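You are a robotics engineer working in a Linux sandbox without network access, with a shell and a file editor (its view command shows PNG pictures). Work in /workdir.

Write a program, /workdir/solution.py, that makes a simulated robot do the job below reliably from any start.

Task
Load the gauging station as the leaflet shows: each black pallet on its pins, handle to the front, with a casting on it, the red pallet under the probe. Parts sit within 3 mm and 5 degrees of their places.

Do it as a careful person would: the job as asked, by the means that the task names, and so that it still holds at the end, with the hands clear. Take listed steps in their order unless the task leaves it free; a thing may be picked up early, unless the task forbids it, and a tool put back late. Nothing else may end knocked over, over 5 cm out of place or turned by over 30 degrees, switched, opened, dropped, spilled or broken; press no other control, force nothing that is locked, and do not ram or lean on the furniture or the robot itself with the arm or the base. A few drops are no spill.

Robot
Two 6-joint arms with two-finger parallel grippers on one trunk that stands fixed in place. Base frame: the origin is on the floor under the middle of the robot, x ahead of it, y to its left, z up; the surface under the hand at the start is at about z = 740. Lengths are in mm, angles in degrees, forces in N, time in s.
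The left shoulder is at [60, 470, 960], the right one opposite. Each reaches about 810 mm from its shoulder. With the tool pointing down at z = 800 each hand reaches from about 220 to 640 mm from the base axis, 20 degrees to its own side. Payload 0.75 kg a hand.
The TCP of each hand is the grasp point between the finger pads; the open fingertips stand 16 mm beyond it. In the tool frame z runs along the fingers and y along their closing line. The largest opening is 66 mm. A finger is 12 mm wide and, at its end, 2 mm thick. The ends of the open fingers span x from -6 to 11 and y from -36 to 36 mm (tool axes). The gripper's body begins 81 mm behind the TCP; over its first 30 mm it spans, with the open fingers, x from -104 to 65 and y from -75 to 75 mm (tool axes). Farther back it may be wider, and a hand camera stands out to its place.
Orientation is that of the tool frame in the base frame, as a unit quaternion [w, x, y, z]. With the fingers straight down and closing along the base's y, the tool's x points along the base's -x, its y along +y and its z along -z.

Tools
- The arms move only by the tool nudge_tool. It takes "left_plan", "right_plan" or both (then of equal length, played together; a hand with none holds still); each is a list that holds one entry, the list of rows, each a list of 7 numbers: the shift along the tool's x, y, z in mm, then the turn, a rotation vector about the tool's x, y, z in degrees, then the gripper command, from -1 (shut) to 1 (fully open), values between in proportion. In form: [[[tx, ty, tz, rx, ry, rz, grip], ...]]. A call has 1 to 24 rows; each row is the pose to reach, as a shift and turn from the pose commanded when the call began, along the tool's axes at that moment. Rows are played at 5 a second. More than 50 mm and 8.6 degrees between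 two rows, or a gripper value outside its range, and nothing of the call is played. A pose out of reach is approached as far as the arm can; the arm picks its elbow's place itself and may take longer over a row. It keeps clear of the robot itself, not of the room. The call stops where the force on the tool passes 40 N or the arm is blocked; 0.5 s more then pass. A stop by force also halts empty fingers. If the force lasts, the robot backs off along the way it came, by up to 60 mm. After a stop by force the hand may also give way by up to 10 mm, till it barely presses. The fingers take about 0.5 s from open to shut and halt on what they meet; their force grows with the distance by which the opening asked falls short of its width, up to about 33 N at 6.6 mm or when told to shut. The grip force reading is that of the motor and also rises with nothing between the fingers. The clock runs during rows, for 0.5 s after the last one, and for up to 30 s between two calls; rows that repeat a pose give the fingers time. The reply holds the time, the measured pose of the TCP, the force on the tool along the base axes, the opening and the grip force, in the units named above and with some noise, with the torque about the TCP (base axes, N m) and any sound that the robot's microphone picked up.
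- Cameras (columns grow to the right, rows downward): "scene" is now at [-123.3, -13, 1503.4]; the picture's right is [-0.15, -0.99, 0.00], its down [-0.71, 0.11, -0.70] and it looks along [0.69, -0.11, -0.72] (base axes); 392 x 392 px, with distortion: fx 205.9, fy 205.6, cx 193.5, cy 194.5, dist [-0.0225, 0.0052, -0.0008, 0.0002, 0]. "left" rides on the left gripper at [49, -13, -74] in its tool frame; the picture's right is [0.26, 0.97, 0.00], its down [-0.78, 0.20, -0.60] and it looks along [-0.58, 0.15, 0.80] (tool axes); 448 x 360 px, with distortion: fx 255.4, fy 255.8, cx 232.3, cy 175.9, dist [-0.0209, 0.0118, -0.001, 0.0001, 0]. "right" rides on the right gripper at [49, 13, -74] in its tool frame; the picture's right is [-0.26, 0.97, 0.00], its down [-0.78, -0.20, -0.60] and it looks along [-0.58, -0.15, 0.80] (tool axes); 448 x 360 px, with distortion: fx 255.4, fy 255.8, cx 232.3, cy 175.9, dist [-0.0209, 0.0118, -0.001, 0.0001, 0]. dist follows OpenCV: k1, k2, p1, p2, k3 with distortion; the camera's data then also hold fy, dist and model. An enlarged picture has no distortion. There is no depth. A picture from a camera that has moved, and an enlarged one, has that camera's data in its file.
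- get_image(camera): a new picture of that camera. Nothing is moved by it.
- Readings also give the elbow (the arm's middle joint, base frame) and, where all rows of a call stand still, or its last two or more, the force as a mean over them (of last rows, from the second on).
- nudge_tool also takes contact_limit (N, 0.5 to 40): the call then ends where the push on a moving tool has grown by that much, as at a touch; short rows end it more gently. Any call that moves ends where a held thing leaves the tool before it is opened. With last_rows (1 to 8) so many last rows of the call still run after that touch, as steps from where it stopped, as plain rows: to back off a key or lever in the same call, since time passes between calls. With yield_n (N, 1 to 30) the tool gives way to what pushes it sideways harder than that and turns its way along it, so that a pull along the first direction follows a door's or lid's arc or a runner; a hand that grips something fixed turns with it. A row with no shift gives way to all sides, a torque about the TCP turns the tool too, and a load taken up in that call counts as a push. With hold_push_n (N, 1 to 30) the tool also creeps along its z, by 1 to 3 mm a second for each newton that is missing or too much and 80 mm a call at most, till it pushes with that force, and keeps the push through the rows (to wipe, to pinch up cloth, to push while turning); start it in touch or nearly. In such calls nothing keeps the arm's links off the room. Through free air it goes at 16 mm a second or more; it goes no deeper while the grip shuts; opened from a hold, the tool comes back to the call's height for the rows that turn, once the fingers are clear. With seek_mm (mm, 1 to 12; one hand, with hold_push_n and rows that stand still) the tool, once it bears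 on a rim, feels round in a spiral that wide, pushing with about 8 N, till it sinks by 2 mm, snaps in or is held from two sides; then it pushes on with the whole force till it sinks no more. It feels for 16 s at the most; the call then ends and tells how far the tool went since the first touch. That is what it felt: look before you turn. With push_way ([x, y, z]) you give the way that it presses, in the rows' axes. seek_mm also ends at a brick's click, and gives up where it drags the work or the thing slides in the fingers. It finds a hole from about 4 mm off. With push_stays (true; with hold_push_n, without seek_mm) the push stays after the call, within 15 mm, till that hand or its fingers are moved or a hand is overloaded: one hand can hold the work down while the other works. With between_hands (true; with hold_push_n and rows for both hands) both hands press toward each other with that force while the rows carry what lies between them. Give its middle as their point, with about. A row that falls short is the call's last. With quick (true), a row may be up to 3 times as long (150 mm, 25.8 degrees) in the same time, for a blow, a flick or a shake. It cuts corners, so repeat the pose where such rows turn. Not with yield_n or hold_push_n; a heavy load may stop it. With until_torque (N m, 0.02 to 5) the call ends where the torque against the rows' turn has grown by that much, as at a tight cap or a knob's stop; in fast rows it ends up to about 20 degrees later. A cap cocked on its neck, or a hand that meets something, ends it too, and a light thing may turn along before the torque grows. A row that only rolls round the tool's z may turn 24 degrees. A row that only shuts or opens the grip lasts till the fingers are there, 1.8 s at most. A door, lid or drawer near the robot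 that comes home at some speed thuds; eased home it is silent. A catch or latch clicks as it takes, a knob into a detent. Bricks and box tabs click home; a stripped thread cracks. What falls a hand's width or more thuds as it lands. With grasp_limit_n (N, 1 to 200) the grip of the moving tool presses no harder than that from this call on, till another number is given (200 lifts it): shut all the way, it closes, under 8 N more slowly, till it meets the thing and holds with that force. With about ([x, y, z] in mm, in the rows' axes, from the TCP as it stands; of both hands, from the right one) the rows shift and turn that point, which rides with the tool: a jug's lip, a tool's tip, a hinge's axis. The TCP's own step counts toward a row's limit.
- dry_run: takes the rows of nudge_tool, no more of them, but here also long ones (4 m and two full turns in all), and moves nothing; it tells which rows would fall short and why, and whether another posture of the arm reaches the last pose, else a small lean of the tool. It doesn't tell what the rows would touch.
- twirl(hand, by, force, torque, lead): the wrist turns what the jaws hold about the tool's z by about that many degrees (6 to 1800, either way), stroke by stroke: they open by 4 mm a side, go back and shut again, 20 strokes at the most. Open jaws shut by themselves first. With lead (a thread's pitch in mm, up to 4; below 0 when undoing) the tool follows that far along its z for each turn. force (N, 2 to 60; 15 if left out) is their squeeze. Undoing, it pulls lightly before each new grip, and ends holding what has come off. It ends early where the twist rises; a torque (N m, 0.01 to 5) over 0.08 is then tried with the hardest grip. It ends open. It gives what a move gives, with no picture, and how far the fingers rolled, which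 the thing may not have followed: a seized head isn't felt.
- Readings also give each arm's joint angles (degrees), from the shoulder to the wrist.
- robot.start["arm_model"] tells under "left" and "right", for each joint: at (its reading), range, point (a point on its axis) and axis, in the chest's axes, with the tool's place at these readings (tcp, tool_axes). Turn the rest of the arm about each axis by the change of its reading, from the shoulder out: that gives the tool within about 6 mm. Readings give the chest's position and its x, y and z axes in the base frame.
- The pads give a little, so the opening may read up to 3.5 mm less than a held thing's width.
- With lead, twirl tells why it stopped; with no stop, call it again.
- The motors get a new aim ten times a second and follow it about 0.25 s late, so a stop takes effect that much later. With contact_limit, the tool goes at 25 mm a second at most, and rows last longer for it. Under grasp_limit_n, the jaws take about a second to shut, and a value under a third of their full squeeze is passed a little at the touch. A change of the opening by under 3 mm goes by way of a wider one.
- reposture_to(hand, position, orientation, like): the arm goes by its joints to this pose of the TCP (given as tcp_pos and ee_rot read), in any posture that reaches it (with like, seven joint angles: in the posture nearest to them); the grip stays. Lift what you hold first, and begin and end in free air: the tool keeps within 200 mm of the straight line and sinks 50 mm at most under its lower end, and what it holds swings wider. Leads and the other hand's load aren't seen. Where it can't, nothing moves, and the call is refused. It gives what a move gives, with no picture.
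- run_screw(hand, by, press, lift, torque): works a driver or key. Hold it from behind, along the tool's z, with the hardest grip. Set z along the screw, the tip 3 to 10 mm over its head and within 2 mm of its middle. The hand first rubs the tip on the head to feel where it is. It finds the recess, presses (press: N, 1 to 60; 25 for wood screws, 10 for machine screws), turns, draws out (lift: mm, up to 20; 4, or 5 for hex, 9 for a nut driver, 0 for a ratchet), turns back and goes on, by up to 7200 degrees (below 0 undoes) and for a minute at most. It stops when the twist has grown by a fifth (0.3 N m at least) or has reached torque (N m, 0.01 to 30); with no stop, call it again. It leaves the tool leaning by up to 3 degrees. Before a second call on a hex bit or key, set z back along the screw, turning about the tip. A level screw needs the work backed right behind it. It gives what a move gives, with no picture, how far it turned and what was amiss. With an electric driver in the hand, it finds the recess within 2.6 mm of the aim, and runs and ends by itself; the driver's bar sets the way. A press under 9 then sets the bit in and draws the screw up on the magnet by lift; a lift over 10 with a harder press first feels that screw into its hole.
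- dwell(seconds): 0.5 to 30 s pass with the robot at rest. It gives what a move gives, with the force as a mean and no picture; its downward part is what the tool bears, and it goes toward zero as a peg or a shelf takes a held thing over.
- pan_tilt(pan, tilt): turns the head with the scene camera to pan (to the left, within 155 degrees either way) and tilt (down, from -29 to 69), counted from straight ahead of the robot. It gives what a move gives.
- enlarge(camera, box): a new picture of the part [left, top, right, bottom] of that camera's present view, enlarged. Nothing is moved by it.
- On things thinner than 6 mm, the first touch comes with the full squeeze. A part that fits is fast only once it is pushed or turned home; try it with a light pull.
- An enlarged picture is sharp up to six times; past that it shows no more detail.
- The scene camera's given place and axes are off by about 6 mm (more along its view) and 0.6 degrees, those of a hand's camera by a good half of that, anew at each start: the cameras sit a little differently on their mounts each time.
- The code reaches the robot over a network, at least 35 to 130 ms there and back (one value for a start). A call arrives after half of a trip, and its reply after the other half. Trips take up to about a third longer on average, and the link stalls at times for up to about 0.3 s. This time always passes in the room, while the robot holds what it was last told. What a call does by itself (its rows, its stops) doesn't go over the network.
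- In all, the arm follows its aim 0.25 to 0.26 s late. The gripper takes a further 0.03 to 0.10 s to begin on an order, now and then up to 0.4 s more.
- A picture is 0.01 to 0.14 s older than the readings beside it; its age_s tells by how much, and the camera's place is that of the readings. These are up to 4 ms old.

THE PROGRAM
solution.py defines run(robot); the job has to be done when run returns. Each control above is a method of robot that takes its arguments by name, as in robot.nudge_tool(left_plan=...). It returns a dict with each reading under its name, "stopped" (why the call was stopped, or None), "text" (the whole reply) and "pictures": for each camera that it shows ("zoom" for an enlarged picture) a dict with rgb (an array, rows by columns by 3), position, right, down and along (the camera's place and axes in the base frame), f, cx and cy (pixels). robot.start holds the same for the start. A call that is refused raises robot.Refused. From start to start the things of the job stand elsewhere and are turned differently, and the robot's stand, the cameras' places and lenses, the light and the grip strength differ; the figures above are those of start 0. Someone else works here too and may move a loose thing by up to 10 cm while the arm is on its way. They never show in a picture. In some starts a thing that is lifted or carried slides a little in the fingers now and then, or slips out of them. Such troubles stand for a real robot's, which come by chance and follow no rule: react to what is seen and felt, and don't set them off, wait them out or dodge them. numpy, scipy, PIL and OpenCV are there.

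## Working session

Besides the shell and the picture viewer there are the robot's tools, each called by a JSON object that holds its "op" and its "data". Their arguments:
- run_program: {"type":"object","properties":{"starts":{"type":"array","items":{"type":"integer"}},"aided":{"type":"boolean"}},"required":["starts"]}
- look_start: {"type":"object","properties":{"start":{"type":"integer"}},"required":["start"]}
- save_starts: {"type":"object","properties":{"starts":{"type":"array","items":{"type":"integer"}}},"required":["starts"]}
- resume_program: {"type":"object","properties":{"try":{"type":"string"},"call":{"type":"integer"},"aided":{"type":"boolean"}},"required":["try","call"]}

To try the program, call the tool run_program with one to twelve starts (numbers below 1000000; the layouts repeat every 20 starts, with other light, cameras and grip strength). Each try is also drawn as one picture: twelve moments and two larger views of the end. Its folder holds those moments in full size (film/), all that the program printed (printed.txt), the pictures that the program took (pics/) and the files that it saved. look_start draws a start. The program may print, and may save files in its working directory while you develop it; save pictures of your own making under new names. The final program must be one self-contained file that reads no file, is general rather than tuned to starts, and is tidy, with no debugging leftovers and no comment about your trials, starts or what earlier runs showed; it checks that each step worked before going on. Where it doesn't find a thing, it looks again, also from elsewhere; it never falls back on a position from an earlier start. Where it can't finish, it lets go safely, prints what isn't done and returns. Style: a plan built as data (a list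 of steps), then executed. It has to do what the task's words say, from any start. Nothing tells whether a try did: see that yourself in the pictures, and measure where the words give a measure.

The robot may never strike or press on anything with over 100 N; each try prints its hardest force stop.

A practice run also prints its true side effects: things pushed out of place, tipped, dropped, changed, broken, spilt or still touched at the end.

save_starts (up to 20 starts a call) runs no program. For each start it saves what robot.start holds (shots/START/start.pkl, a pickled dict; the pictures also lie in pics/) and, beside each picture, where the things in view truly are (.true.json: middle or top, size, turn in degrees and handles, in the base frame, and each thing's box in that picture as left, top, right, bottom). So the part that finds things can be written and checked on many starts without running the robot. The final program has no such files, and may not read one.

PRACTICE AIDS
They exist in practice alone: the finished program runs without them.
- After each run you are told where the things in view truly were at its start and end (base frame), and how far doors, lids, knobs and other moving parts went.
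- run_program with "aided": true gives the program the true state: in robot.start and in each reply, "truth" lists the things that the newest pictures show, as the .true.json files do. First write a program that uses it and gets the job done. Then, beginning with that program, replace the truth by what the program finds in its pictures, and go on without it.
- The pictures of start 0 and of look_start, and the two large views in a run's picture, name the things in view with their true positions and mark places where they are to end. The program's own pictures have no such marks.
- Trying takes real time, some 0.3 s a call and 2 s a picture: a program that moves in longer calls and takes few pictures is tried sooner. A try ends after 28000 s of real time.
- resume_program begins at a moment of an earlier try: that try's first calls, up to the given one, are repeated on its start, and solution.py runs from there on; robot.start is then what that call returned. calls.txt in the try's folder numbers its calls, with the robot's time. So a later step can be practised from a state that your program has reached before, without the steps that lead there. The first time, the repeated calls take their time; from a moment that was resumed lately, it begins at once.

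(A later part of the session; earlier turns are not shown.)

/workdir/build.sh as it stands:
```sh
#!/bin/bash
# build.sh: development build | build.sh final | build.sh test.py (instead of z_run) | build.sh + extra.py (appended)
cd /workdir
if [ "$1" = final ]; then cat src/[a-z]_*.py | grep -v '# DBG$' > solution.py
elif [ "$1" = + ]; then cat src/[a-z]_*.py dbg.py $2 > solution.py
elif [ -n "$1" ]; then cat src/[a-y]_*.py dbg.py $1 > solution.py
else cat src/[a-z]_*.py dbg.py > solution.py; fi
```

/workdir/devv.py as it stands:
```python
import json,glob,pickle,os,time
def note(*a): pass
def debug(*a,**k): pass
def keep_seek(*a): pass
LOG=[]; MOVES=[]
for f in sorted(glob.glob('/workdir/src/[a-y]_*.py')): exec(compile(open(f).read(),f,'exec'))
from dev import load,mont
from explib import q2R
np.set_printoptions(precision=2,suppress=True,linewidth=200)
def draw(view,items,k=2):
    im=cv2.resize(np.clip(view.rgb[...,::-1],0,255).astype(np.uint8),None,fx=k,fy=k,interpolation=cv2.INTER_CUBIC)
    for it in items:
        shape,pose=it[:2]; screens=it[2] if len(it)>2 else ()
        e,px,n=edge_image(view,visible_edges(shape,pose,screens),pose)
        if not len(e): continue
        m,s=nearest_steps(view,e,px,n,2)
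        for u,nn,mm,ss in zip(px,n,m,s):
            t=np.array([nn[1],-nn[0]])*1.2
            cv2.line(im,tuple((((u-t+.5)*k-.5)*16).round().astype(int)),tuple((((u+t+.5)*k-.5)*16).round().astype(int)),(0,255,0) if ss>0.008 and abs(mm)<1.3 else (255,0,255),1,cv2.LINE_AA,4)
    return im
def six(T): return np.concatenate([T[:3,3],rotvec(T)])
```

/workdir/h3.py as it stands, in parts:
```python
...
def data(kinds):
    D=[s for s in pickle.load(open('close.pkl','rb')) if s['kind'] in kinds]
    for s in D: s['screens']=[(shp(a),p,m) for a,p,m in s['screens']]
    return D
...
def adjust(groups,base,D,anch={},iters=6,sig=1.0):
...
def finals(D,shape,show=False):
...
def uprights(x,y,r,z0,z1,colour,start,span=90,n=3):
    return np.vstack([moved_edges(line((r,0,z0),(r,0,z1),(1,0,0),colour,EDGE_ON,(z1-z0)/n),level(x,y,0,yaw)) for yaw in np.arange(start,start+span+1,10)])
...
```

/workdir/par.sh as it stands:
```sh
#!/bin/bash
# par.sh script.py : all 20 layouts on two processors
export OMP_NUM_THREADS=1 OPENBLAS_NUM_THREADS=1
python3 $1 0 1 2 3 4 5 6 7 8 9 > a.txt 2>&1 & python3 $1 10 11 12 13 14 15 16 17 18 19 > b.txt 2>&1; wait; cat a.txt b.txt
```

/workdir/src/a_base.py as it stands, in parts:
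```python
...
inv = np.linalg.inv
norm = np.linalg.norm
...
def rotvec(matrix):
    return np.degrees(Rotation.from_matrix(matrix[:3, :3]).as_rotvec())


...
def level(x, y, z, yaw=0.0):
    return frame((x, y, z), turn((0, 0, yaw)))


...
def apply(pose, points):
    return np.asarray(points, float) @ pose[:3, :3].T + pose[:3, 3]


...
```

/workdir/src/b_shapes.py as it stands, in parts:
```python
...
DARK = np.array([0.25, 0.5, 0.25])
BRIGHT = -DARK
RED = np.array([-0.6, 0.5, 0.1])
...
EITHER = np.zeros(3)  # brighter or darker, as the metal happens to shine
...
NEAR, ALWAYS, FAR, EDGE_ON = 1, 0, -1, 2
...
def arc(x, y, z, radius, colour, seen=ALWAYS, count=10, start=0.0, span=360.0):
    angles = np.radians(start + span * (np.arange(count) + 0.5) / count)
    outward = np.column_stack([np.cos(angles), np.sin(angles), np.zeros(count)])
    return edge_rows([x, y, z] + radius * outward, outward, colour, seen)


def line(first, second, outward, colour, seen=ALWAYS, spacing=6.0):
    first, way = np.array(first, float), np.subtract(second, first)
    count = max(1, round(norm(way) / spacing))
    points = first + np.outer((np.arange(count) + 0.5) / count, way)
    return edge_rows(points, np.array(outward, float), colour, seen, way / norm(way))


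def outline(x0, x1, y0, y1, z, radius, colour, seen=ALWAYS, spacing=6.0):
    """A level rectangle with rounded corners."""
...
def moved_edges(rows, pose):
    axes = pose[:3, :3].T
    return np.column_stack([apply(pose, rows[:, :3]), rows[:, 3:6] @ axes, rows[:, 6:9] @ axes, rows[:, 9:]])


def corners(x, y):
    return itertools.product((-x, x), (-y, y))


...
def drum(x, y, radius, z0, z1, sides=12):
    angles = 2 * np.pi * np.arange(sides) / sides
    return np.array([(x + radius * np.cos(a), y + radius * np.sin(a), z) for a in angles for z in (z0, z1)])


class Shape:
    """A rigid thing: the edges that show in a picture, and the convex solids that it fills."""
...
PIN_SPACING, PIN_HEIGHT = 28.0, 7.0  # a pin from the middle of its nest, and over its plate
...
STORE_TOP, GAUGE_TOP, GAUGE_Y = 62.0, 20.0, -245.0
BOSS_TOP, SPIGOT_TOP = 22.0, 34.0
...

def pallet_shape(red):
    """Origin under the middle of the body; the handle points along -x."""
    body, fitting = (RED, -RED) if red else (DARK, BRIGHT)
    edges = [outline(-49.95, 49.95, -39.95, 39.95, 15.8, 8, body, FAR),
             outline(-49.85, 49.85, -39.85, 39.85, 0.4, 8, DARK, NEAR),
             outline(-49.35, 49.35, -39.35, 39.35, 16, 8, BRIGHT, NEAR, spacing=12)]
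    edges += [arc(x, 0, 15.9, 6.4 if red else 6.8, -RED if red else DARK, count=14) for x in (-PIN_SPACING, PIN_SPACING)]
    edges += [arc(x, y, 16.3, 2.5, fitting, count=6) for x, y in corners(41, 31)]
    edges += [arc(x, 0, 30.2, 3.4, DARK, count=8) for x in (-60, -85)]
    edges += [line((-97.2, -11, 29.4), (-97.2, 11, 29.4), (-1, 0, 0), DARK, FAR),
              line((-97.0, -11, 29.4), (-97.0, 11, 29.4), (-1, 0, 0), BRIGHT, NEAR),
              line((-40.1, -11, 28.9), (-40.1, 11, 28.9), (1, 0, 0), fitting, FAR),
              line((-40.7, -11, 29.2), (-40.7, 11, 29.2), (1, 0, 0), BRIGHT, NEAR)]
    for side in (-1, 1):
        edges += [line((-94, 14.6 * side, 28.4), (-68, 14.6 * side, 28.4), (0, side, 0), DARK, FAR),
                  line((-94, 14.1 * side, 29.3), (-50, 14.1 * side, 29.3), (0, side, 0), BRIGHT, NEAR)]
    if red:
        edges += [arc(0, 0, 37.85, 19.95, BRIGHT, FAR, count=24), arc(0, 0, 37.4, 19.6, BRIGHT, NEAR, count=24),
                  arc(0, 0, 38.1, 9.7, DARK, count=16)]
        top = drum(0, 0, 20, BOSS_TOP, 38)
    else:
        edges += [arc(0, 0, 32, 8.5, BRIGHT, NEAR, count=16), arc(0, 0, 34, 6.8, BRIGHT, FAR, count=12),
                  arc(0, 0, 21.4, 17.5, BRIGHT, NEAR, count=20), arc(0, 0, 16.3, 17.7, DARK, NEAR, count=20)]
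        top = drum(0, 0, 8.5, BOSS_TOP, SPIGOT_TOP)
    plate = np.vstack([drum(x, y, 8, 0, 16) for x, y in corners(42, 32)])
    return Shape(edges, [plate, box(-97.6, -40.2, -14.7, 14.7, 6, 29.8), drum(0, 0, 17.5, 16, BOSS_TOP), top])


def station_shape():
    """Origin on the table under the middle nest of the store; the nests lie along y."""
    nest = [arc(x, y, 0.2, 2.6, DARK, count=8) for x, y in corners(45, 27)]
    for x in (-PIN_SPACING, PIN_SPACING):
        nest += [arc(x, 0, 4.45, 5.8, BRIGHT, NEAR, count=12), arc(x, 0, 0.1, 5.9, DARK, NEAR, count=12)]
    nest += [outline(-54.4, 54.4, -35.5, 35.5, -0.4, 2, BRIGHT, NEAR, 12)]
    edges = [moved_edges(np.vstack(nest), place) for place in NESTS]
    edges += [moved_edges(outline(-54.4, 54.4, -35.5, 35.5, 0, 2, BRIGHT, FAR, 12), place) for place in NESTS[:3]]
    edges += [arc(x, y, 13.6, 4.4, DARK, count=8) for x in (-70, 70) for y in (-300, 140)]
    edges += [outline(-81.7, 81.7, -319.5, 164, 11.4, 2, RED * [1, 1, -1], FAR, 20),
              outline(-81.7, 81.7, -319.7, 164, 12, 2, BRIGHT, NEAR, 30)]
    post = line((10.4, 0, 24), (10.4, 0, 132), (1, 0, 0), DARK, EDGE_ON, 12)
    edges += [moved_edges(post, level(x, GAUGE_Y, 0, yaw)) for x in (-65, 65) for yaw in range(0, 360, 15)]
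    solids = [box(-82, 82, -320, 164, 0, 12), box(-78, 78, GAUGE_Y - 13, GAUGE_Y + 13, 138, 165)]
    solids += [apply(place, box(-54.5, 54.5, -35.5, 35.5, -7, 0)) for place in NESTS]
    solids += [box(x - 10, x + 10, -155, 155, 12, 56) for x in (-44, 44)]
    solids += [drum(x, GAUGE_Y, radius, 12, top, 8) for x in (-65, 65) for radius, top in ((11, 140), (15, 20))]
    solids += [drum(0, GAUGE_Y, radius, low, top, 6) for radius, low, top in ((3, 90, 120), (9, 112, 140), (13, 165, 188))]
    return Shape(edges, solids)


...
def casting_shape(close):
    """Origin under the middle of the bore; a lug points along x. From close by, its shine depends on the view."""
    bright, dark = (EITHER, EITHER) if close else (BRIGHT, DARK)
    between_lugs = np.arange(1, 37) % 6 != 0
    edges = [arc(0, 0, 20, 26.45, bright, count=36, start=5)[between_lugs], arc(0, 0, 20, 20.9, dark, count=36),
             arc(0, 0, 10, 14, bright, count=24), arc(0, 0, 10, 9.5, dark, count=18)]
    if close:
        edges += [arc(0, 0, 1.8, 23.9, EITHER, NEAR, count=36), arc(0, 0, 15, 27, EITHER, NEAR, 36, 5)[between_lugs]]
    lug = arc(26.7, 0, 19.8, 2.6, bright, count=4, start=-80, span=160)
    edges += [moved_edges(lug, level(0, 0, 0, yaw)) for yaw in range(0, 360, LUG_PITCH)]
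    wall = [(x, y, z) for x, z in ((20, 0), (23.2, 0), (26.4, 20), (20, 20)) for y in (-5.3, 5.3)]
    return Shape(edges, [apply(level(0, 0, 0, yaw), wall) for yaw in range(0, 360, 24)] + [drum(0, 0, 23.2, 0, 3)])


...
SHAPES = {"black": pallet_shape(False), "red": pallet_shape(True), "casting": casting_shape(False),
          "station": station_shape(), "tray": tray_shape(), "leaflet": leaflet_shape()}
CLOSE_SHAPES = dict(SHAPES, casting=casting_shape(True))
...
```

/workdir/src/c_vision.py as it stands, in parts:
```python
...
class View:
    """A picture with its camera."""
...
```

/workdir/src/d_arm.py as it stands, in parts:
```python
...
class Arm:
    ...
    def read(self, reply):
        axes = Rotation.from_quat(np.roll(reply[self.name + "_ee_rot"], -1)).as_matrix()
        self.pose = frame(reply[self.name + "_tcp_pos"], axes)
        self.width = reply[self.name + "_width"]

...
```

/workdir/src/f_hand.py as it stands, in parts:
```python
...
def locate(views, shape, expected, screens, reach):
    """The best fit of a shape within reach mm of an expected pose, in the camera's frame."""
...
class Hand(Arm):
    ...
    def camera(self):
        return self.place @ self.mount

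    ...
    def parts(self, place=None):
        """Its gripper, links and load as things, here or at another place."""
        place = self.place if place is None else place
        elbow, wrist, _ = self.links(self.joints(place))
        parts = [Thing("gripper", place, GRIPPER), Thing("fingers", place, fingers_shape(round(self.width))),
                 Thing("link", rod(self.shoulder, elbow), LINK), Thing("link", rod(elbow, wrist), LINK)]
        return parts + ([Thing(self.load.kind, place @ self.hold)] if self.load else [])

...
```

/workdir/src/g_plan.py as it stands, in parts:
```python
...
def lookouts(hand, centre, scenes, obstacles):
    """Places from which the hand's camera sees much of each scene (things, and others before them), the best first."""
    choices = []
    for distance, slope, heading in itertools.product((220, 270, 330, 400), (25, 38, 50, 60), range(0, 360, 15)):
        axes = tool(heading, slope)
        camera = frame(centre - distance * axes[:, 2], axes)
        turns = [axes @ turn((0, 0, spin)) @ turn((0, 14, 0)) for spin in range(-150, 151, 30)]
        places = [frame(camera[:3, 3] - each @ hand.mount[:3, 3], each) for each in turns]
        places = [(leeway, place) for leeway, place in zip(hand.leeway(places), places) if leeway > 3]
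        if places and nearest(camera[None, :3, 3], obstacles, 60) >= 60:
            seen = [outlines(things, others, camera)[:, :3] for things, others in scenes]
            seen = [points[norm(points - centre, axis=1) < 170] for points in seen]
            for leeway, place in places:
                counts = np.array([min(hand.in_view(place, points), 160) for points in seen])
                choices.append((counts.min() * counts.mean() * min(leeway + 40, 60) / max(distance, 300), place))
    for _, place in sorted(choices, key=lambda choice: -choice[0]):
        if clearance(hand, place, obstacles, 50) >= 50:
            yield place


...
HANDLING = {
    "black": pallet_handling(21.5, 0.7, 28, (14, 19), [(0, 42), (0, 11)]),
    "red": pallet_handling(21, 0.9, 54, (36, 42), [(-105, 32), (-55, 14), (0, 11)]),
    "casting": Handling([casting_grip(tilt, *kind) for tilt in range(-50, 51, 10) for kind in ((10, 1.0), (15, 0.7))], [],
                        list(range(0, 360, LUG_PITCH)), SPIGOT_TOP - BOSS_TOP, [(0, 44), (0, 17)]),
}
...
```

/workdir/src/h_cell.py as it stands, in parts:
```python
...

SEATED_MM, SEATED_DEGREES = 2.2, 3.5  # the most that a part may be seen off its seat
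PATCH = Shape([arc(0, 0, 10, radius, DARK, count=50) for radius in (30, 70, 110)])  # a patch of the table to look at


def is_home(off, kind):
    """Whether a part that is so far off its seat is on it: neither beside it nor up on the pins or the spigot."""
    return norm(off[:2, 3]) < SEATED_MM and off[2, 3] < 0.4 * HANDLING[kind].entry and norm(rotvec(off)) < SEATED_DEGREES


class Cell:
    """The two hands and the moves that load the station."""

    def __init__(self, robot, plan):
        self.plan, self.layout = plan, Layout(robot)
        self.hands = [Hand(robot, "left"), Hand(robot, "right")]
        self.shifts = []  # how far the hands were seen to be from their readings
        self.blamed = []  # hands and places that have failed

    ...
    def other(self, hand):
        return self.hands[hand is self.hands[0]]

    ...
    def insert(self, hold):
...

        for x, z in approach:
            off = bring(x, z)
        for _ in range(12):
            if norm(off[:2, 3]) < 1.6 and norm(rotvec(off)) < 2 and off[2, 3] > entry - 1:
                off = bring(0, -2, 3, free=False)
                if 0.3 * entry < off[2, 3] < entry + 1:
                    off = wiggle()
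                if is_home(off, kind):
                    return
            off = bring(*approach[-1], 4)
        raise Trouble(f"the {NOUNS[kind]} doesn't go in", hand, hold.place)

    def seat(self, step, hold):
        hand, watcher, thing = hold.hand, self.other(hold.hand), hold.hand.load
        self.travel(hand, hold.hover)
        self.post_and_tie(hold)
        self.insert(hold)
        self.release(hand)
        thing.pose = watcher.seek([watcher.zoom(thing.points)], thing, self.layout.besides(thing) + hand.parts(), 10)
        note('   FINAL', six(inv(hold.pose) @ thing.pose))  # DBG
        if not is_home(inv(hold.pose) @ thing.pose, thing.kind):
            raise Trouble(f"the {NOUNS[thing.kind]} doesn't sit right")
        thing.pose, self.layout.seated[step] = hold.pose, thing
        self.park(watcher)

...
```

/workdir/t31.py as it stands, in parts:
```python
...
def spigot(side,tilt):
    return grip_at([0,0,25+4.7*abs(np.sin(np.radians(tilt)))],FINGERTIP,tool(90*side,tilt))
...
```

```bash
cd /workdir && python3 - <<'E'
p='src/b_shapes.py'; s=open(p).read()
a=s.index('def pallet_shape'); b=s.index('    plate = np.vstack([drum(x, y, 8, 0, 16)')
s=s[:a]+'''def pallet_shape(red):
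    """Origin under the middle of the body; the handle points along -x."""
    body, fitting, bevel = (RED, -RED, 16.1) if red else (DARK, BRIGHT, 15.3)
    edges = [outline(-49.85, 49.85, -39.85, 39.85, bevel, 8, body, FAR), outline(-50, 50, -40, 40, 0.8, 8, DARK, NEAR)]
    edges += [uprights(x, y, 7.8, 2, 14, body, 3, 90 * quarter, 90) for quarter, (x, y) in enumerate(corners(42, 32))]
    edges += [arc(x, 0, 15.9, 6.2 if red else 6.7, -RED if red else DARK, count=14) for x in (-PIN_SPACING, PIN_SPACING)]
    edges += [arc(x, y, 16.2, 2.45, fitting, count=6) for x, y in corners(41, 31)]
    edges += [arc(x, 0, 30, 3.3, DARK, count=8) for x in (-60, -85)]
    edges += [line((-97.5, -11, 28.6), (-97.5, 11, 28.6), (-1, 0, 0), DARK, FAR),
              line((-40.1, -11, 28.9), (-40.1, 11, 28.9), (1, 0, 0), fitting, FAR),
              line((-40.9, -11, 29.1), (-40.9, 11, 29.1), (1, 0, 0), BRIGHT, NEAR)]
    for side in (-1, 1):
        edges += [line((-94, 14.75 * side, 28.1), (-68, 14.75 * side, 28.1), (0, side, 0), DARK, FAR),
                  line((-94, 13.9 * side, 29), (-50, 13.9 * side, 29), (0, side, 0), BRIGHT, NEAR),
                  line((-94, 14.5 * side, 5.7), (-56, 14.5 * side, 5.7), (0, side, 0), DARK, NEAR),
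                  uprights(-95.6, 12.7 * side, 1.85, 8, 28, DARK, 4, 135 - 45 * side, 90)]
    if red:
        edges += [arc(0, 0, 38.2, 19.6, BRIGHT, FAR, count=16), arc(0, 0, 37.5, 19.7, BRIGHT, NEAR, count=24),
                  arc(0, 0, 38.3, 9.6, DARK, count=16)]
        top = drum(0, 0, 20, BOSS_TOP, 38)
    else:
        edges += [arc(0, 0, 31.9, 8.55, BRIGHT, NEAR, count=16), arc(0, 0, 34, 6.5, BRIGHT, FAR, count=12),
                  arc(0, 0, 20.9, 17.4, BRIGHT, NEAR, count=20), arc(0, 0, 16.3, 17.8, DARK, NEAR, count=20)]
        top = drum(0, 0, 8.5, BOSS_TOP, SPIGOT_TOP)
'''+s[b:]
s=s.replace('''def corners(x, y):
    return itertools.product((-x, x), (-y, y))
''','''def uprights(x, y, radius, z0, z1, colour, count, start=0, span=350):
    """The side of a standing round, which is an outline where it is seen edge on."""
    side = line((radius, 0, z0), (radius, 0, z1), (1, 0, 0), colour, EDGE_ON, (z1 - z0) / count)
    return np.vstack([moved_edges(side, level(x, y, 0, yaw)) for yaw in range(start, start + span + 1, 10)])


def corners(x, y):
    return [(x, y), (-x, y), (-x, -y), (x, -y)]
''')
s=s.replace('''    post = line((10.4, 0, 24), (10.4, 0, 132), (1, 0, 0), DARK, EDGE_ON, 12)
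    edges += [moved_edges(post, level(x, GAUGE_Y, 0, yaw)) for x in (-65, 65) for yaw in range(0, 360, 15)]
''','''    edges += [uprights(x, GAUGE_Y, 10.4, 24, 132, DARK, 6) for x in (-65, 65)]
''')
open(p,'w').write(s)
E
cat > h5.py <<'E'
from h3 import *
import warnings; warnings.simplefilter('ignore')
D=data(['casting','group casting']); D2=D[::2]
finals(D,CLOSE_SHAPES['casting'],True)
bl=np.arange(1, 37) % 6 != 0; E=EITHER
lug = arc(26.7, 0, 19.8, 2.6, E, count=4, start=-80, span=160)
def grp():
  return dict(outnear=arc(0, 0, 20, 26.45, E, NEAR,count=36, start=5)[bl],outfar=arc(0, 0, 20, 26.45, E, FAR,count=36, start=5)[bl], innear=arc(0, 0, 20, 20.9, E,NEAR, count=36),infar=arc(0, 0, 20, 20.9, E,FAR, count=36),
  hub=arc(0, 0, 10, 14, E, count=24), bore=arc(0, 0, 10, 9.5, E, count=18), foot=arc(0, 0, 1.8, 23.9, E, NEAR, count=36), under=arc(0, 0, 15, 27, E, NEAR, 36, 5)[bl],
  lug=np.vstack([moved_edges(lug, level(0, 0, 0, yaw)) for yaw in range(0, 360, 60)]))
g=grp()
sh,poses=adjust(g,SHAPES['casting'],D2,dict(outfar=(.05,.05)))
sh.edges=sh.edges[:,:13]; finals(D,sh,True)
F=[s for s in D if s['final'] is not None][-6:]
ims=[]
for s in F:
    v=View(s['pic']); f=locate([v],sh,s['expected'],s['screens'],10); ims.append(draw(v,[(sh,f.pose,s['screens'])],1.5)[:535,70:600])
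cv2.imwrite('view/m.png',np.vstack([np.hstack(ims[:3]),np.hstack(ims[3:])]))
E
python3 h5.py
```

```text
038_start24 73 dist 347 el 52 [1.31 1.27 1.57 0.98 0.98 0.64]
038_start24 85 dist 349 el 40 [1.77 1.75 0.8  0.93 0.95 0.12]
038_start24 99 dist 263 el 49 [1.34 1.33 0.54 0.92 0.91 0.29]
038_start27 60 dist 343 el 52 [0.64 0.68 0.56 0.99 0.99 0.38]
038_start27 71 dist 340 el 65 [0.28 0.32 0.18 0.97 0.97 0.58]
038_start27 82 dist 279 el 40 [0.8  0.68 0.3  0.98 0.98 0.57]
046_start101 62 dist 348 el 40 [-0.33 -0.21  0.47  0.97  0.96  0.21]
046_start101 73 dist 351 el 41 [-0.01  0.06  0.44  0.97  0.97  0.09]
046_start101 84 dist 340 el 53 [1.01 1.05 0.8  0.97 0.97 1.49]
046_start104 60 dist 384 el 39 [1.21 1.24 0.25 0.87 0.86 0.73]
046_start104 71 dist 354 el 40 [1.   0.96 0.91 0.9  0.9  0.33]
046_start104 94 dist 318 el 49 [1.64 1.67 1.32 0.94 0.93 0.57]
046_start105 46 dist 330 el 42 [1.29 1.33 0.4  0.92 0.93 0.2 ]
046_start105 57 dist 301 el 43 [0.25 0.26 0.39 0.92 0.92 0.6 ]
046_start105 69 dist 292 el 40 [-0.19 -0.22  0.37  0.93  0.93  0.33]
046_start112 54 dist 278 el 42 [0.66 0.66 0.55 0.9  0.89 0.13]
046_start112 66 dist 301 el 51 [2.17 2.14 0.83 0.9  0.89 0.14]
046_start113 51 dist 290 el 42 [0.9  0.92 0.47 0.95 0.95 0.17]
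046_start113 64 dist 284 el 43 [0.72 0.75 0.22 0.95 0.95 0.09]
046_start113 76 dist 285 el 41 [-0.26 -0.25  0.4   0.93  0.92  0.3 ]
048_start104 331 dist 321 el 44 [1.42 1.43 0.08 0.93 0.93 0.71]
048_start104 352 dist 261 el 35 [0.29 0.35 0.65 0.92 0.93 0.72]
048_start104 366 dist 308 el 53 [1.34 1.37 0.48 0.92 0.91 0.27]
048_start109 45 dist 347 el 32 [-0.13 -0.1   0.28  0.92  0.94  0.44]
048_start109 58 dist 344 el 55 [1.66 1.69 0.01 0.96 0.95 0.37]
048_start109 71 dist 281 el 34 [0.65 0.59 0.75 0.95 0.94 0.3 ]
048_start112 49 dist 353 el 42 [3.35 3.38 0.77 0.89 0.89 0.27]
048_start112 63 dist 297 el 54 [1.99 1.99 0.65 0.9  0.88 0.72]
048_start112 74 dist 272 el 35 [-0.09 -0.07  0.66  0.92  0.9   0.27]
n 29 mean [0.92 0.93 0.56 0.93 0.93 0.41] sd [0.83 0.82 0.33 0.03 0.03 0.29] max [3.35 3.38 1.57 0.99 0.99 1.49] min share 0.8657718120805369
outnear        dr  0.17 dz -0.13 sd [0.07 0.11] n  1418 found 0.89 low 0.92 bias low  0.06 high -0.00 rms 0.30 str 0.108
outfar         dr  0.12 dz  0.00 sd [0.04 0.05] n  1962 found 0.92 low 0.88 bias low  0.04 high  0.11 rms 0.38 str 0.173
innear         dr  0.12 dz -0.15 sd [0.06 0.1 ] n  1830 found 0.92 low 0.96 bias low -0.09 high  0.02 rms 0.27 str 0.181
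infar          dr  0.12 dz -0.09 sd [0.05 0.08] n  2407 found 0.98 low 0.99 bias low -0.03 high -0.03 rms 0.22 str 0.217
hub            dr  0.07 dz -0.09 sd [0.03 0.08] n  2219 found 0.94 low 0.97 bias low  0.12 high  0.00 rms 0.29 str 0.221
bore           dr  0.08 dz -0.10 sd [0.03 0.08] n  2029 found 0.90 low 0.86 bias low -0.08 high -0.07 rms 0.38 str 0.154
foot           dr  0.09 dz -0.26 sd [0.07 0.12] n  1783 found 0.89 low 0.86 bias low  0.10 high -0.00 rms 0.41 str 0.182
under          dr  0.09 dz -0.20 sd [0.08 0.11] n  1418 found 0.84 low 0.90 bias low -0.01 high  0.01 rms 0.25 str 0.104
lug            dr  0.20 dz -0.12 sd [0.04 0.07] n  2866 found 0.94 low 0.90 bias low  0.00 high  0.00 rms 0.37 str 0.148
038_start24 73 dist 348 el 52 [ 1.31 -0.4   1.59  0.99  0.98  0.76]
038_start24 85 dist 350 el 40 [ 1.77 -0.03  0.7   0.94  0.95  0.17]
038_start24 99 dist 264 el 49 [1.34 0.04 0.46 0.95 0.91 0.54]
038_start27 60 dist 345 el 52 [ 0.64 -0.94  0.55  0.99  0.99  0.4 ]
038_start27 71 dist 341 el 65 [ 0.28 -1.28  0.17  0.97  0.97  0.55]
038_start27 82 dist 281 el 40 [ 0.81 -0.59  0.27  0.98  0.98  0.58]
046_start101 62 dist 350 el 40 [-0.32 -2.1   0.36  0.97  0.96  0.21]
046_start101 73 dist 352 el 41 [-0.01 -1.72  0.39  0.98  0.97  0.2 ]
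046_start101 84 dist 342 el 53 [ 1.01 -0.62  0.71  0.97  0.97  1.36]
046_start104 60 dist 386 el 39 [ 1.21 -0.71  0.24  0.86  0.86  0.78]
046_start104 71 dist 356 el 40 [ 1.   -0.75  0.82  0.91  0.9   0.25]
046_start104 94 dist 320 el 49 [1.64 0.15 1.42 0.93 0.93 0.5 ]
046_start105 46 dist 332 el 42 [ 1.29 -0.38  0.49  0.94  0.93  0.33]
046_start105 57 dist 302 el 43 [ 0.25 -1.21  0.46  0.93  0.92  0.46]
046_start105 69 dist 293 el 40 [-0.19 -1.63  0.46  0.94  0.93  0.26]
046_start112 54 dist 280 el 42 [ 0.66 -0.65  0.59  0.9   0.89  0.21]
046_start112 66 dist 303 el 51 [2.16 0.71 0.91 0.93 0.89 0.24]
046_start113 51 dist 291 el 42 [ 0.9  -0.51  0.35  0.95  0.95  0.23]
046_start113 64 dist 285 el 43 [ 0.73 -0.71  0.24  0.95  0.95  0.21]
046_start113 76 dist 286 el 41 [-0.26 -1.62  0.48  0.93  0.92  0.26]
048_start104 331 dist 323 el 43 [ 1.42 -0.18  0.1   0.94  0.93  0.71]
048_start104 352 dist 263 el 35 [ 0.29 -1.08  0.74  0.92  0.93  0.83]
048_start104 366 dist 309 el 53 [ 1.34 -0.09  0.56  0.92  0.91  0.34]
048_start109 45 dist 349 el 32 [-0.12 -1.97  0.2   0.94  0.94  0.34]
048_start109 58 dist 346 el 55 [ 1.66 -0.01  0.07  0.96  0.95  0.51]
048_start109 71 dist 282 el 33 [ 0.65 -0.8   0.8   0.95  0.94  0.23]
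048_start112 49 dist 355 el 42 [3.35 1.46 0.9  0.89 0.89 0.34]
048_start112 63 dist 299 el 54 [2.   0.58 0.59 0.93 0.88 0.64]
048_start112 74 dist 274 el 34 [-0.09 -1.51  0.81  0.92  0.9   0.21]
n 29 mean [ 0.92 -0.64  0.57  0.94  0.93  0.44] sd [0.83 0.81 0.35 0.03 0.03 0.26] max [3.35 2.1  1.59 0.99 0.99 1.36] min share 0.863013698630137
```

View /workdir/view/m.png

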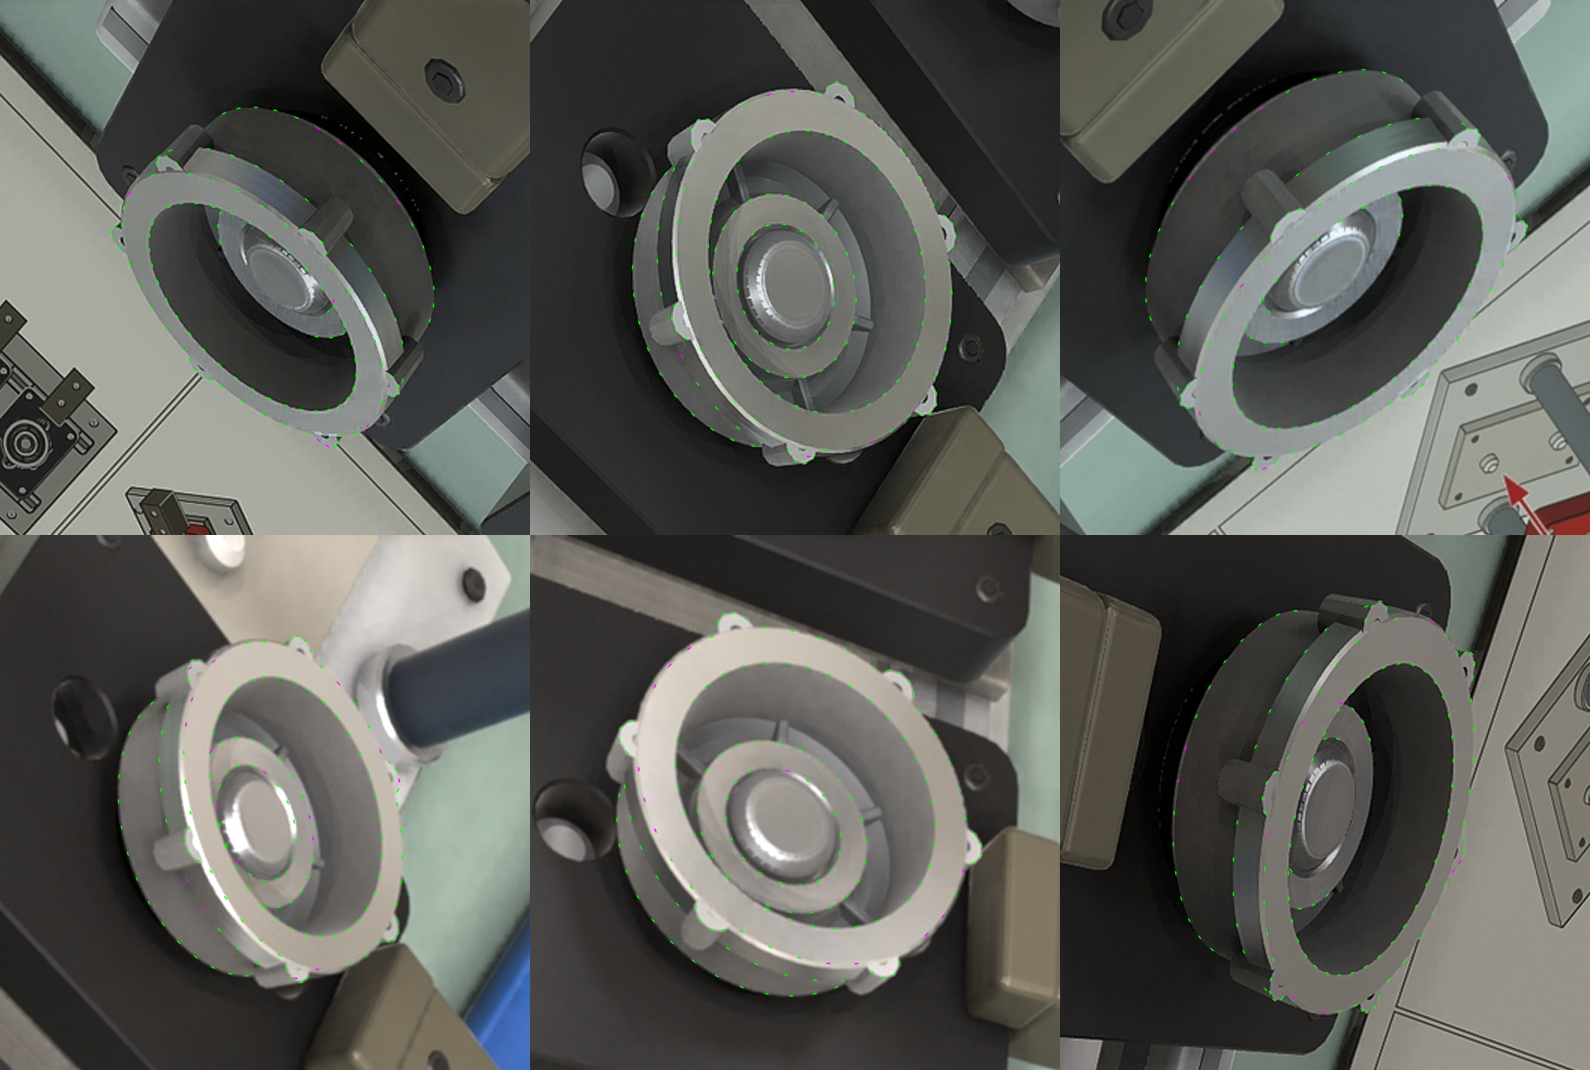

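```bash
cd /workdir && python3 - <<'E'
p='src/b_shapes.py'; s=open(p).read()
s=s.replace("arc(0, 0, 20, 26.45, bright, count=36, start=5)[between_lugs], arc(0, 0, 20, 20.9, dark, count=36)","arc(0, 0, 20, 26.53, bright, count=36, start=5)[between_lugs], arc(0, 0, 20, 20.97, dark, count=36)")
s=s.replace("arc(0, 0, 10, 14, bright, count=24), arc(0, 0, 10, 9.5, dark, count=18)","arc(0, 0, 10, 14.05, bright, count=24), arc(0, 0, 10, 9.55, dark, count=18)")
s=s.replace("arc(0, 0, 1.8, 23.9, EITHER","arc(0, 0, 1.7, 23.95, EITHER").replace("lug = arc(26.7,","lug = arc(26.83,")
open(p,'w').write(s)
p='src/h_cell.py'; s=open(p).read()
a=s.index('SEATED_MM, SEATED'); b=s.index('class Cell:')
s=s[:a]+'''PATCH = Shape([arc(0, 0, 10, radius, DARK, count=50) for radius in (30, 70, 110)])  # a patch of the table to look at


def is_home(thing, seat, camera):
    """Whether a part is on its seat: not beside it, and not up on the pins or the spigot.

    A picture tells less along the line of sight than across it."""
    off, sight = inv(seat) @ thing.pose, apply(inv(seat), camera[:3, 3])
    along, across = abs(off[:3, 3] @ sight) / norm(sight), norm(np.cross(off[:3, 3], sight)) / norm(sight)
    return along < 5 and across < 2.2 and off[2, 3] < 0.4 * HANDLING[thing.kind].entry and norm(rotvec(off)) < 3.5


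'''+s[b:]
s=s.replace("if is_home(off, kind):","if is_home(hand.parts()[-1], seat, self.other(hand).camera):")
s=s.replace("if not is_home(inv(hold.pose) @ thing.pose, thing.kind):","if not is_home(thing, hold.pose, watcher.camera):")
open(p,'w').write(s)
p='src/g_plan.py'; s=open(p).read()
s=s.replace("counts.min() * counts.mean() * min(leeway + 40, 60) / max(distance, 300), place))","counts.min() * counts.mean() * min(leeway + 40, 60) * (130 - slope) / max(distance, 300), place))")
open(p,'w').write(s)
E
cat > h6.py <<'E'
from h3 import *
for k in ('black','red','casting'): finals(data([k]),CLOSE_SHAPES[k])
E
python3 h6.py; cat g6.py; time ./par.sh g6.py
```

```text
n 42 mean [-0.58  0.39  0.51  0.88  0.86  0.34] sd [1.16 0.84 0.25 0.06 0.09 0.18] max [3.2  2.05 1.26 0.96 0.96 1.08] min share 0.7401129943502824
n 6 mean [-0.74 -0.83  0.59  0.83  0.75  0.36] sd [0.32 0.29 0.27 0.03 0.04 0.14] max [1.41 1.2  0.98 0.88 0.83 0.53] min share 0.795774647887324
n 29 mean [ 0.92 -0.    0.56  0.94  0.93  0.41] sd [0.83 0.76 0.34 0.03 0.03 0.28] max [3.35 2.22 1.58 0.99 0.99 1.43] min share 0.8523489932885906
from devv import *
import sys
def truth(s): return json.load(open(f'shots/{s}/pics/000_scene.true.json'))
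class Rb:
    def pan_tilt(self,**k): pass
G=globals(); import devv
for s in map(int,sys.argv[1:]):
    t0=time.time()
    devv.scene_view=lambda robot: mosaic([load(f'survey/{s}/pics/{n:03d}') for n in (3,10,4,5,6,7,8,9)],700,np.array([-.85,-.55]),np.array([.85,.34]))
    L=Layout(Rb()); L.find_station(); L.review(); T=truth(s)['things']; line=f'{s}: {time.time()-t0:.0f}s eye {L.eye[:3,3].round()}'
    for x in L.things:
        kind=x.kind; name={'black':'small pallet','red':'small master pallet','casting':'small casting'}.get(kind)
        c=apply(x.pose,{'black':[-24,0,0],'red':[-24,0,0]}.get(kind,[0,0,0]))
        C=[t for t in T if t['name']==name]; e=''
        if C:
            b=min(C,key=lambda t:norm(t['centre'][:2]-c[:2])); e=f" {c[0]-b['centre'][0]:.0f},{c[1]-b['centre'][1]:.0f},{wrap(yaw_of(x.pose)-b['yaw']-90,60 if kind=='casting' else 360):.0f} z{x.raw[2,3]-740:.0f} t{tilt_of(x.raw):.0f}{'ASKEW' if is_askew(x) else ''}"
        line+=f' {kind[0]}[{x.fit.share*100:.0f}{e}]'
    print(line, 'LACK' if len(L.things)<10 else '',flush=True)
    pickle.dump([(x.kind,x.pose) for x in L.things],open(f'survey/{s}/found2.pkl','wb'))
0: 29s eye [-124.   -0. 1496.] s[100] l[100] t[60] r[100 0,1,0 z-2 t0] b[96 -1,0,-0 z0 t0] b[95 1,1,-0 z2 t1] b[88 0,-0,-0 z0 t1] c[99 0,1,0 z-1 t1] c[98 1,1,-0 z-3 t1] c[95 1,1,-0 z-1 t0] 
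1: 22s eye [-126.    0. 1500.] s[98] l[99] t[92] r[99 1,-4,0 z-1 t0] b[96 1,-4,-0 z-1 t0] b[92 1,-3,0 z0 t0] b[91 1,-4,0 z0 t0] c[100 1,-3,0 z-2 t1] c[100 1,-3,0 z-4 t2] c[100 1,-3,0 z-2 t2] 
2: 25s eye [-118.   -1. 1491.] s[98] l[99] t[98] r[96 5,-12,-1 z-2 t1] b[96 2,-13,-0 z-2 t1] b[93 3,-12,-1 z-2 t1] b[92 3,-12,-1 z3 t1] c[99 4,-11,-1 z-7 t2] c[99 4,-11,0 z-9 t3] c[98 4,-12,0 z-7 t2] 
3: 20s eye [-134.   -2. 1506.] s[99] l[90] t[76] r[95 -2,-8,-0 z-3 t0] b[97 -2,-8,0 z-3 t0] b[93 -2,-8,0 z-2 t0] b[91 -2,-7,-1 z1 t1] c[100 -1,-7,0 z-7 t3] c[100 -1,-7,0 z-8 t3] c[100 -1,-6,-0 z-9 t3] 
4: 21s eye [-127.    0. 1498.] s[99] l[100] t[85] r[95 -1,7,1 z-3 t0] b[94 1,6,0 z-1 t0] b[93 -1,5,0 z1 t1] b[93 -0,6,0 z2 t0] c[100 0,5,0 z-3 t1] c[100 1,5,1 z-3 t1] c[100 1,5,0 z-2 t1] 
5: 23s eye [-133.   -1. 1506.] s[99] l[100] t[83] r[95 -4,5,0 z-3 t0] b[97 -4,5,0 z2 t1] b[96 -2,5,-0 z3 t1] b[92 -3,3,0 z2 t1] c[100 -2,4,-0 z-1 t1] c[100 -2,4,0 z-3 t2] c[99 -2,5,-0 z-4 t2] 
6: 22s eye [-122.    1. 1492.] s[99] l[100] t[58] r[96 2,5,-0 z-3 t1] b[95 3,5,0 z0 t0] b[93 3,4,0 z-2 t1] b[91 3,5,0 z1 t0] c[98 3,4,0 z-7 t2] c[98 4,4,0 z-7 t2] c[96 4,4,0 z-7 t2] 
7: 22s eye [-120.   -0. 1495.] s[99] l[100] t[97] r[94 3,-15,-1 z1 t0] b[96 1,-14,-0 z-3 t1] b[94 2,-14,-0 z1 t1] b[91 2,-14,-1 z-1 t1] c[100 3,-12,-0 z-9 t3] c[100 3,-13,0 z-9 t3] c[100 2,-13,-0 z-5 t2] 
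8: 19s eye [-118.    1. 1489.] s[99] l[100] t[97] r[98 5,16,0 z-9 t0] b[96 6,15,0 z-6 t1] b[96 9,14,0 z4 t1] b[92 7,13,0 z3 t1] c[100 7,12,0 z-6 t2] c[100 7,12,0 z-9 t2] c[96 6,14,-0 z-7 t2] 
9: 18s eye [-134.   -0. 1502.] s[99] l[100] t[77] r[94 -5,3,0 z-6 t1] b[95 -4,1,-0 z1 t1] b[94 -3,1,-0 z4 t1] b[92 -3,-0,0 z2 t1] c[100 -2,1,-0 z-5 t2] c[100 -2,-0,-0 z-8 t2] c[99 -2,1,0 z-7 t2] 
10: 30s eye [-133.   -1. 1504.] s[98] l[99] t[98] r[99 -4,-16,0 z0 t0] b[95 -6,-16,-0 z-1 t0] b[94 -4,-15,-1 z3 t1] b[93 -5,-15,0 z1 t1] c[98 -4,-14,-0 z-4 t1] c[94 -4,-15,-0 z-5 t1] c[93 -4,-14,-0 z-4 t1] 
11: 24s eye [-126.   -1. 1501.] s[98] l[95] t[76] r[97 0,-9,-0 z2 t0] b[95 -1,-7,0 z-0 t0] b[92 -1,-8,-0 z-2 t1] b[89 -0,-8,-0 z3 t1] c[100 1,-7,-1 z-4 t2] c[100 -0,-7,-1 z-6 t2] c[98 -0,-7,-1 z-2 t1] 
12: 22s eye [-113.    1. 1485.] s[99] l[100] t[66] r[99 5,3,0 z-3 t0] b[97 5,2,0 z1 t0] b[93 5,2,-0 z1 t0] b[90 5,2,-0 z-3 t0] c[100 5,2,-0 z-6 t1] c[100 6,2,-0 z-2 t1] c[100 6,2,-0 z-4 t1] 
13: 20s eye [-129.   -0. 1498.] s[100] l[100] t[76] r[97 1,-1,-1 z-1 t0] b[94 -0,-1,0 z-1 t0] b[92 -0,-1,-1 z-0 t0] b[92 0,-0,0 z2 t0] c[100 0,0,0 z-2 t1] c[100 0,0,0 z-1 t1] c[100 1,-0,0 z-2 t1] 
14: 21s eye [-127.   -0. 1496.] s[100] l[97] t[60] r[95 2,-3,-0 z-0 t0] b[97 1,-3,-1 z-2 t0] b[95 2,-2,-0 z1 t0] b[94 1,-3,-0 z-1 t0] c[100 2,-2,-0 z-5 t2] c[98 2,-2,-0 z-4 t2] c[97 2,-2,-0 z-3 t1] 
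15: 22s eye [-115.    2. 1484.] s[99] l[100] t[76] r[98 10,-9,0 z1 t0] b[95 8,-10,-0 z-2 t0] b[94 8,-10,-1 z-2 t1] b[93 9,-8,-1 z1 t1] c[99 9,-8,-0 z-4 t2] c[98 8,-8,-0 z-5 t2] c[92 9,-9,-0 z-8 t2] 
16: 23s eye [-128.    0. 1501.] s[99] l[99] t[75] r[97 -2,14,-0 z-7 t0] b[95 -1,12,0 z-3 t1] b[93 -1,10,0 z5 t0] b[92 -1,9,0 z1 t0] c[100 -0,10,0 z-3 t1] c[100 0,10,-0 z-5 t2] c[100 -1,9,0 z-4 t1] 
17: 20s eye [-125.   -0. 1495.] s[99] l[100] t[60] r[95 2,-9,-0 z-3 t1] b[95 1,-9,-0 z-1 t0] b[93 2,-9,-1 z-0 t1] b[93 1,-8,0 z1 t0] c[98 3,-7,0 z-7 t3] c[94 3,-8,0 z-6 t2] c[93 3,-8,0 z-7 t3] 
18: 20s eye [-132.    0. 1498.] s[99] l[100] t[59] r[98 -0,-2,0 z-2 t0] b[96 -2,-2,0 z1 t0] b[95 -1,-3,-0 z1 t0] b[93 -0,-2,-0 z-0 t0] c[100 -1,-2,0 z-5 t1] c[100 -1,-2,0 z-5 t1] c[100 -0,-2,-0 z-5 t2] 
19: 18s eye [-122.    0. 1496.] s[99] l[100] t[75] r[98 1,7,0 z-3 t0] b[97 1,5,-0 z-2 t0] b[93 1,6,0 z1 t0] b[93 2,7,-1 z0 t0] c[100 2,6,-1 z-5 t2] c[100 2,6,-0 z-5 t2] c[96 2,6,-1 z-4 t2] 
real	3m41.512s
user	4m34.141s
sys	1m17.565s
```

```bash
cd /workdir && ./build.sh && cat > summ.sh <<'E'
#!/bin/bash
# summ.sh run-number: troubles and moves of each try
for d in runs/$1_start*; do echo "## $d $(tail -n1 $d/dbg.txt)"; grep "FINAL\|TROUBLE\|RETRY\|LOST\|STOP\|^move\|?" $d/dbg.txt | cut -c1-${2:-170}; done
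E
chmod +x summ.sh
```

```text
(no output)
```

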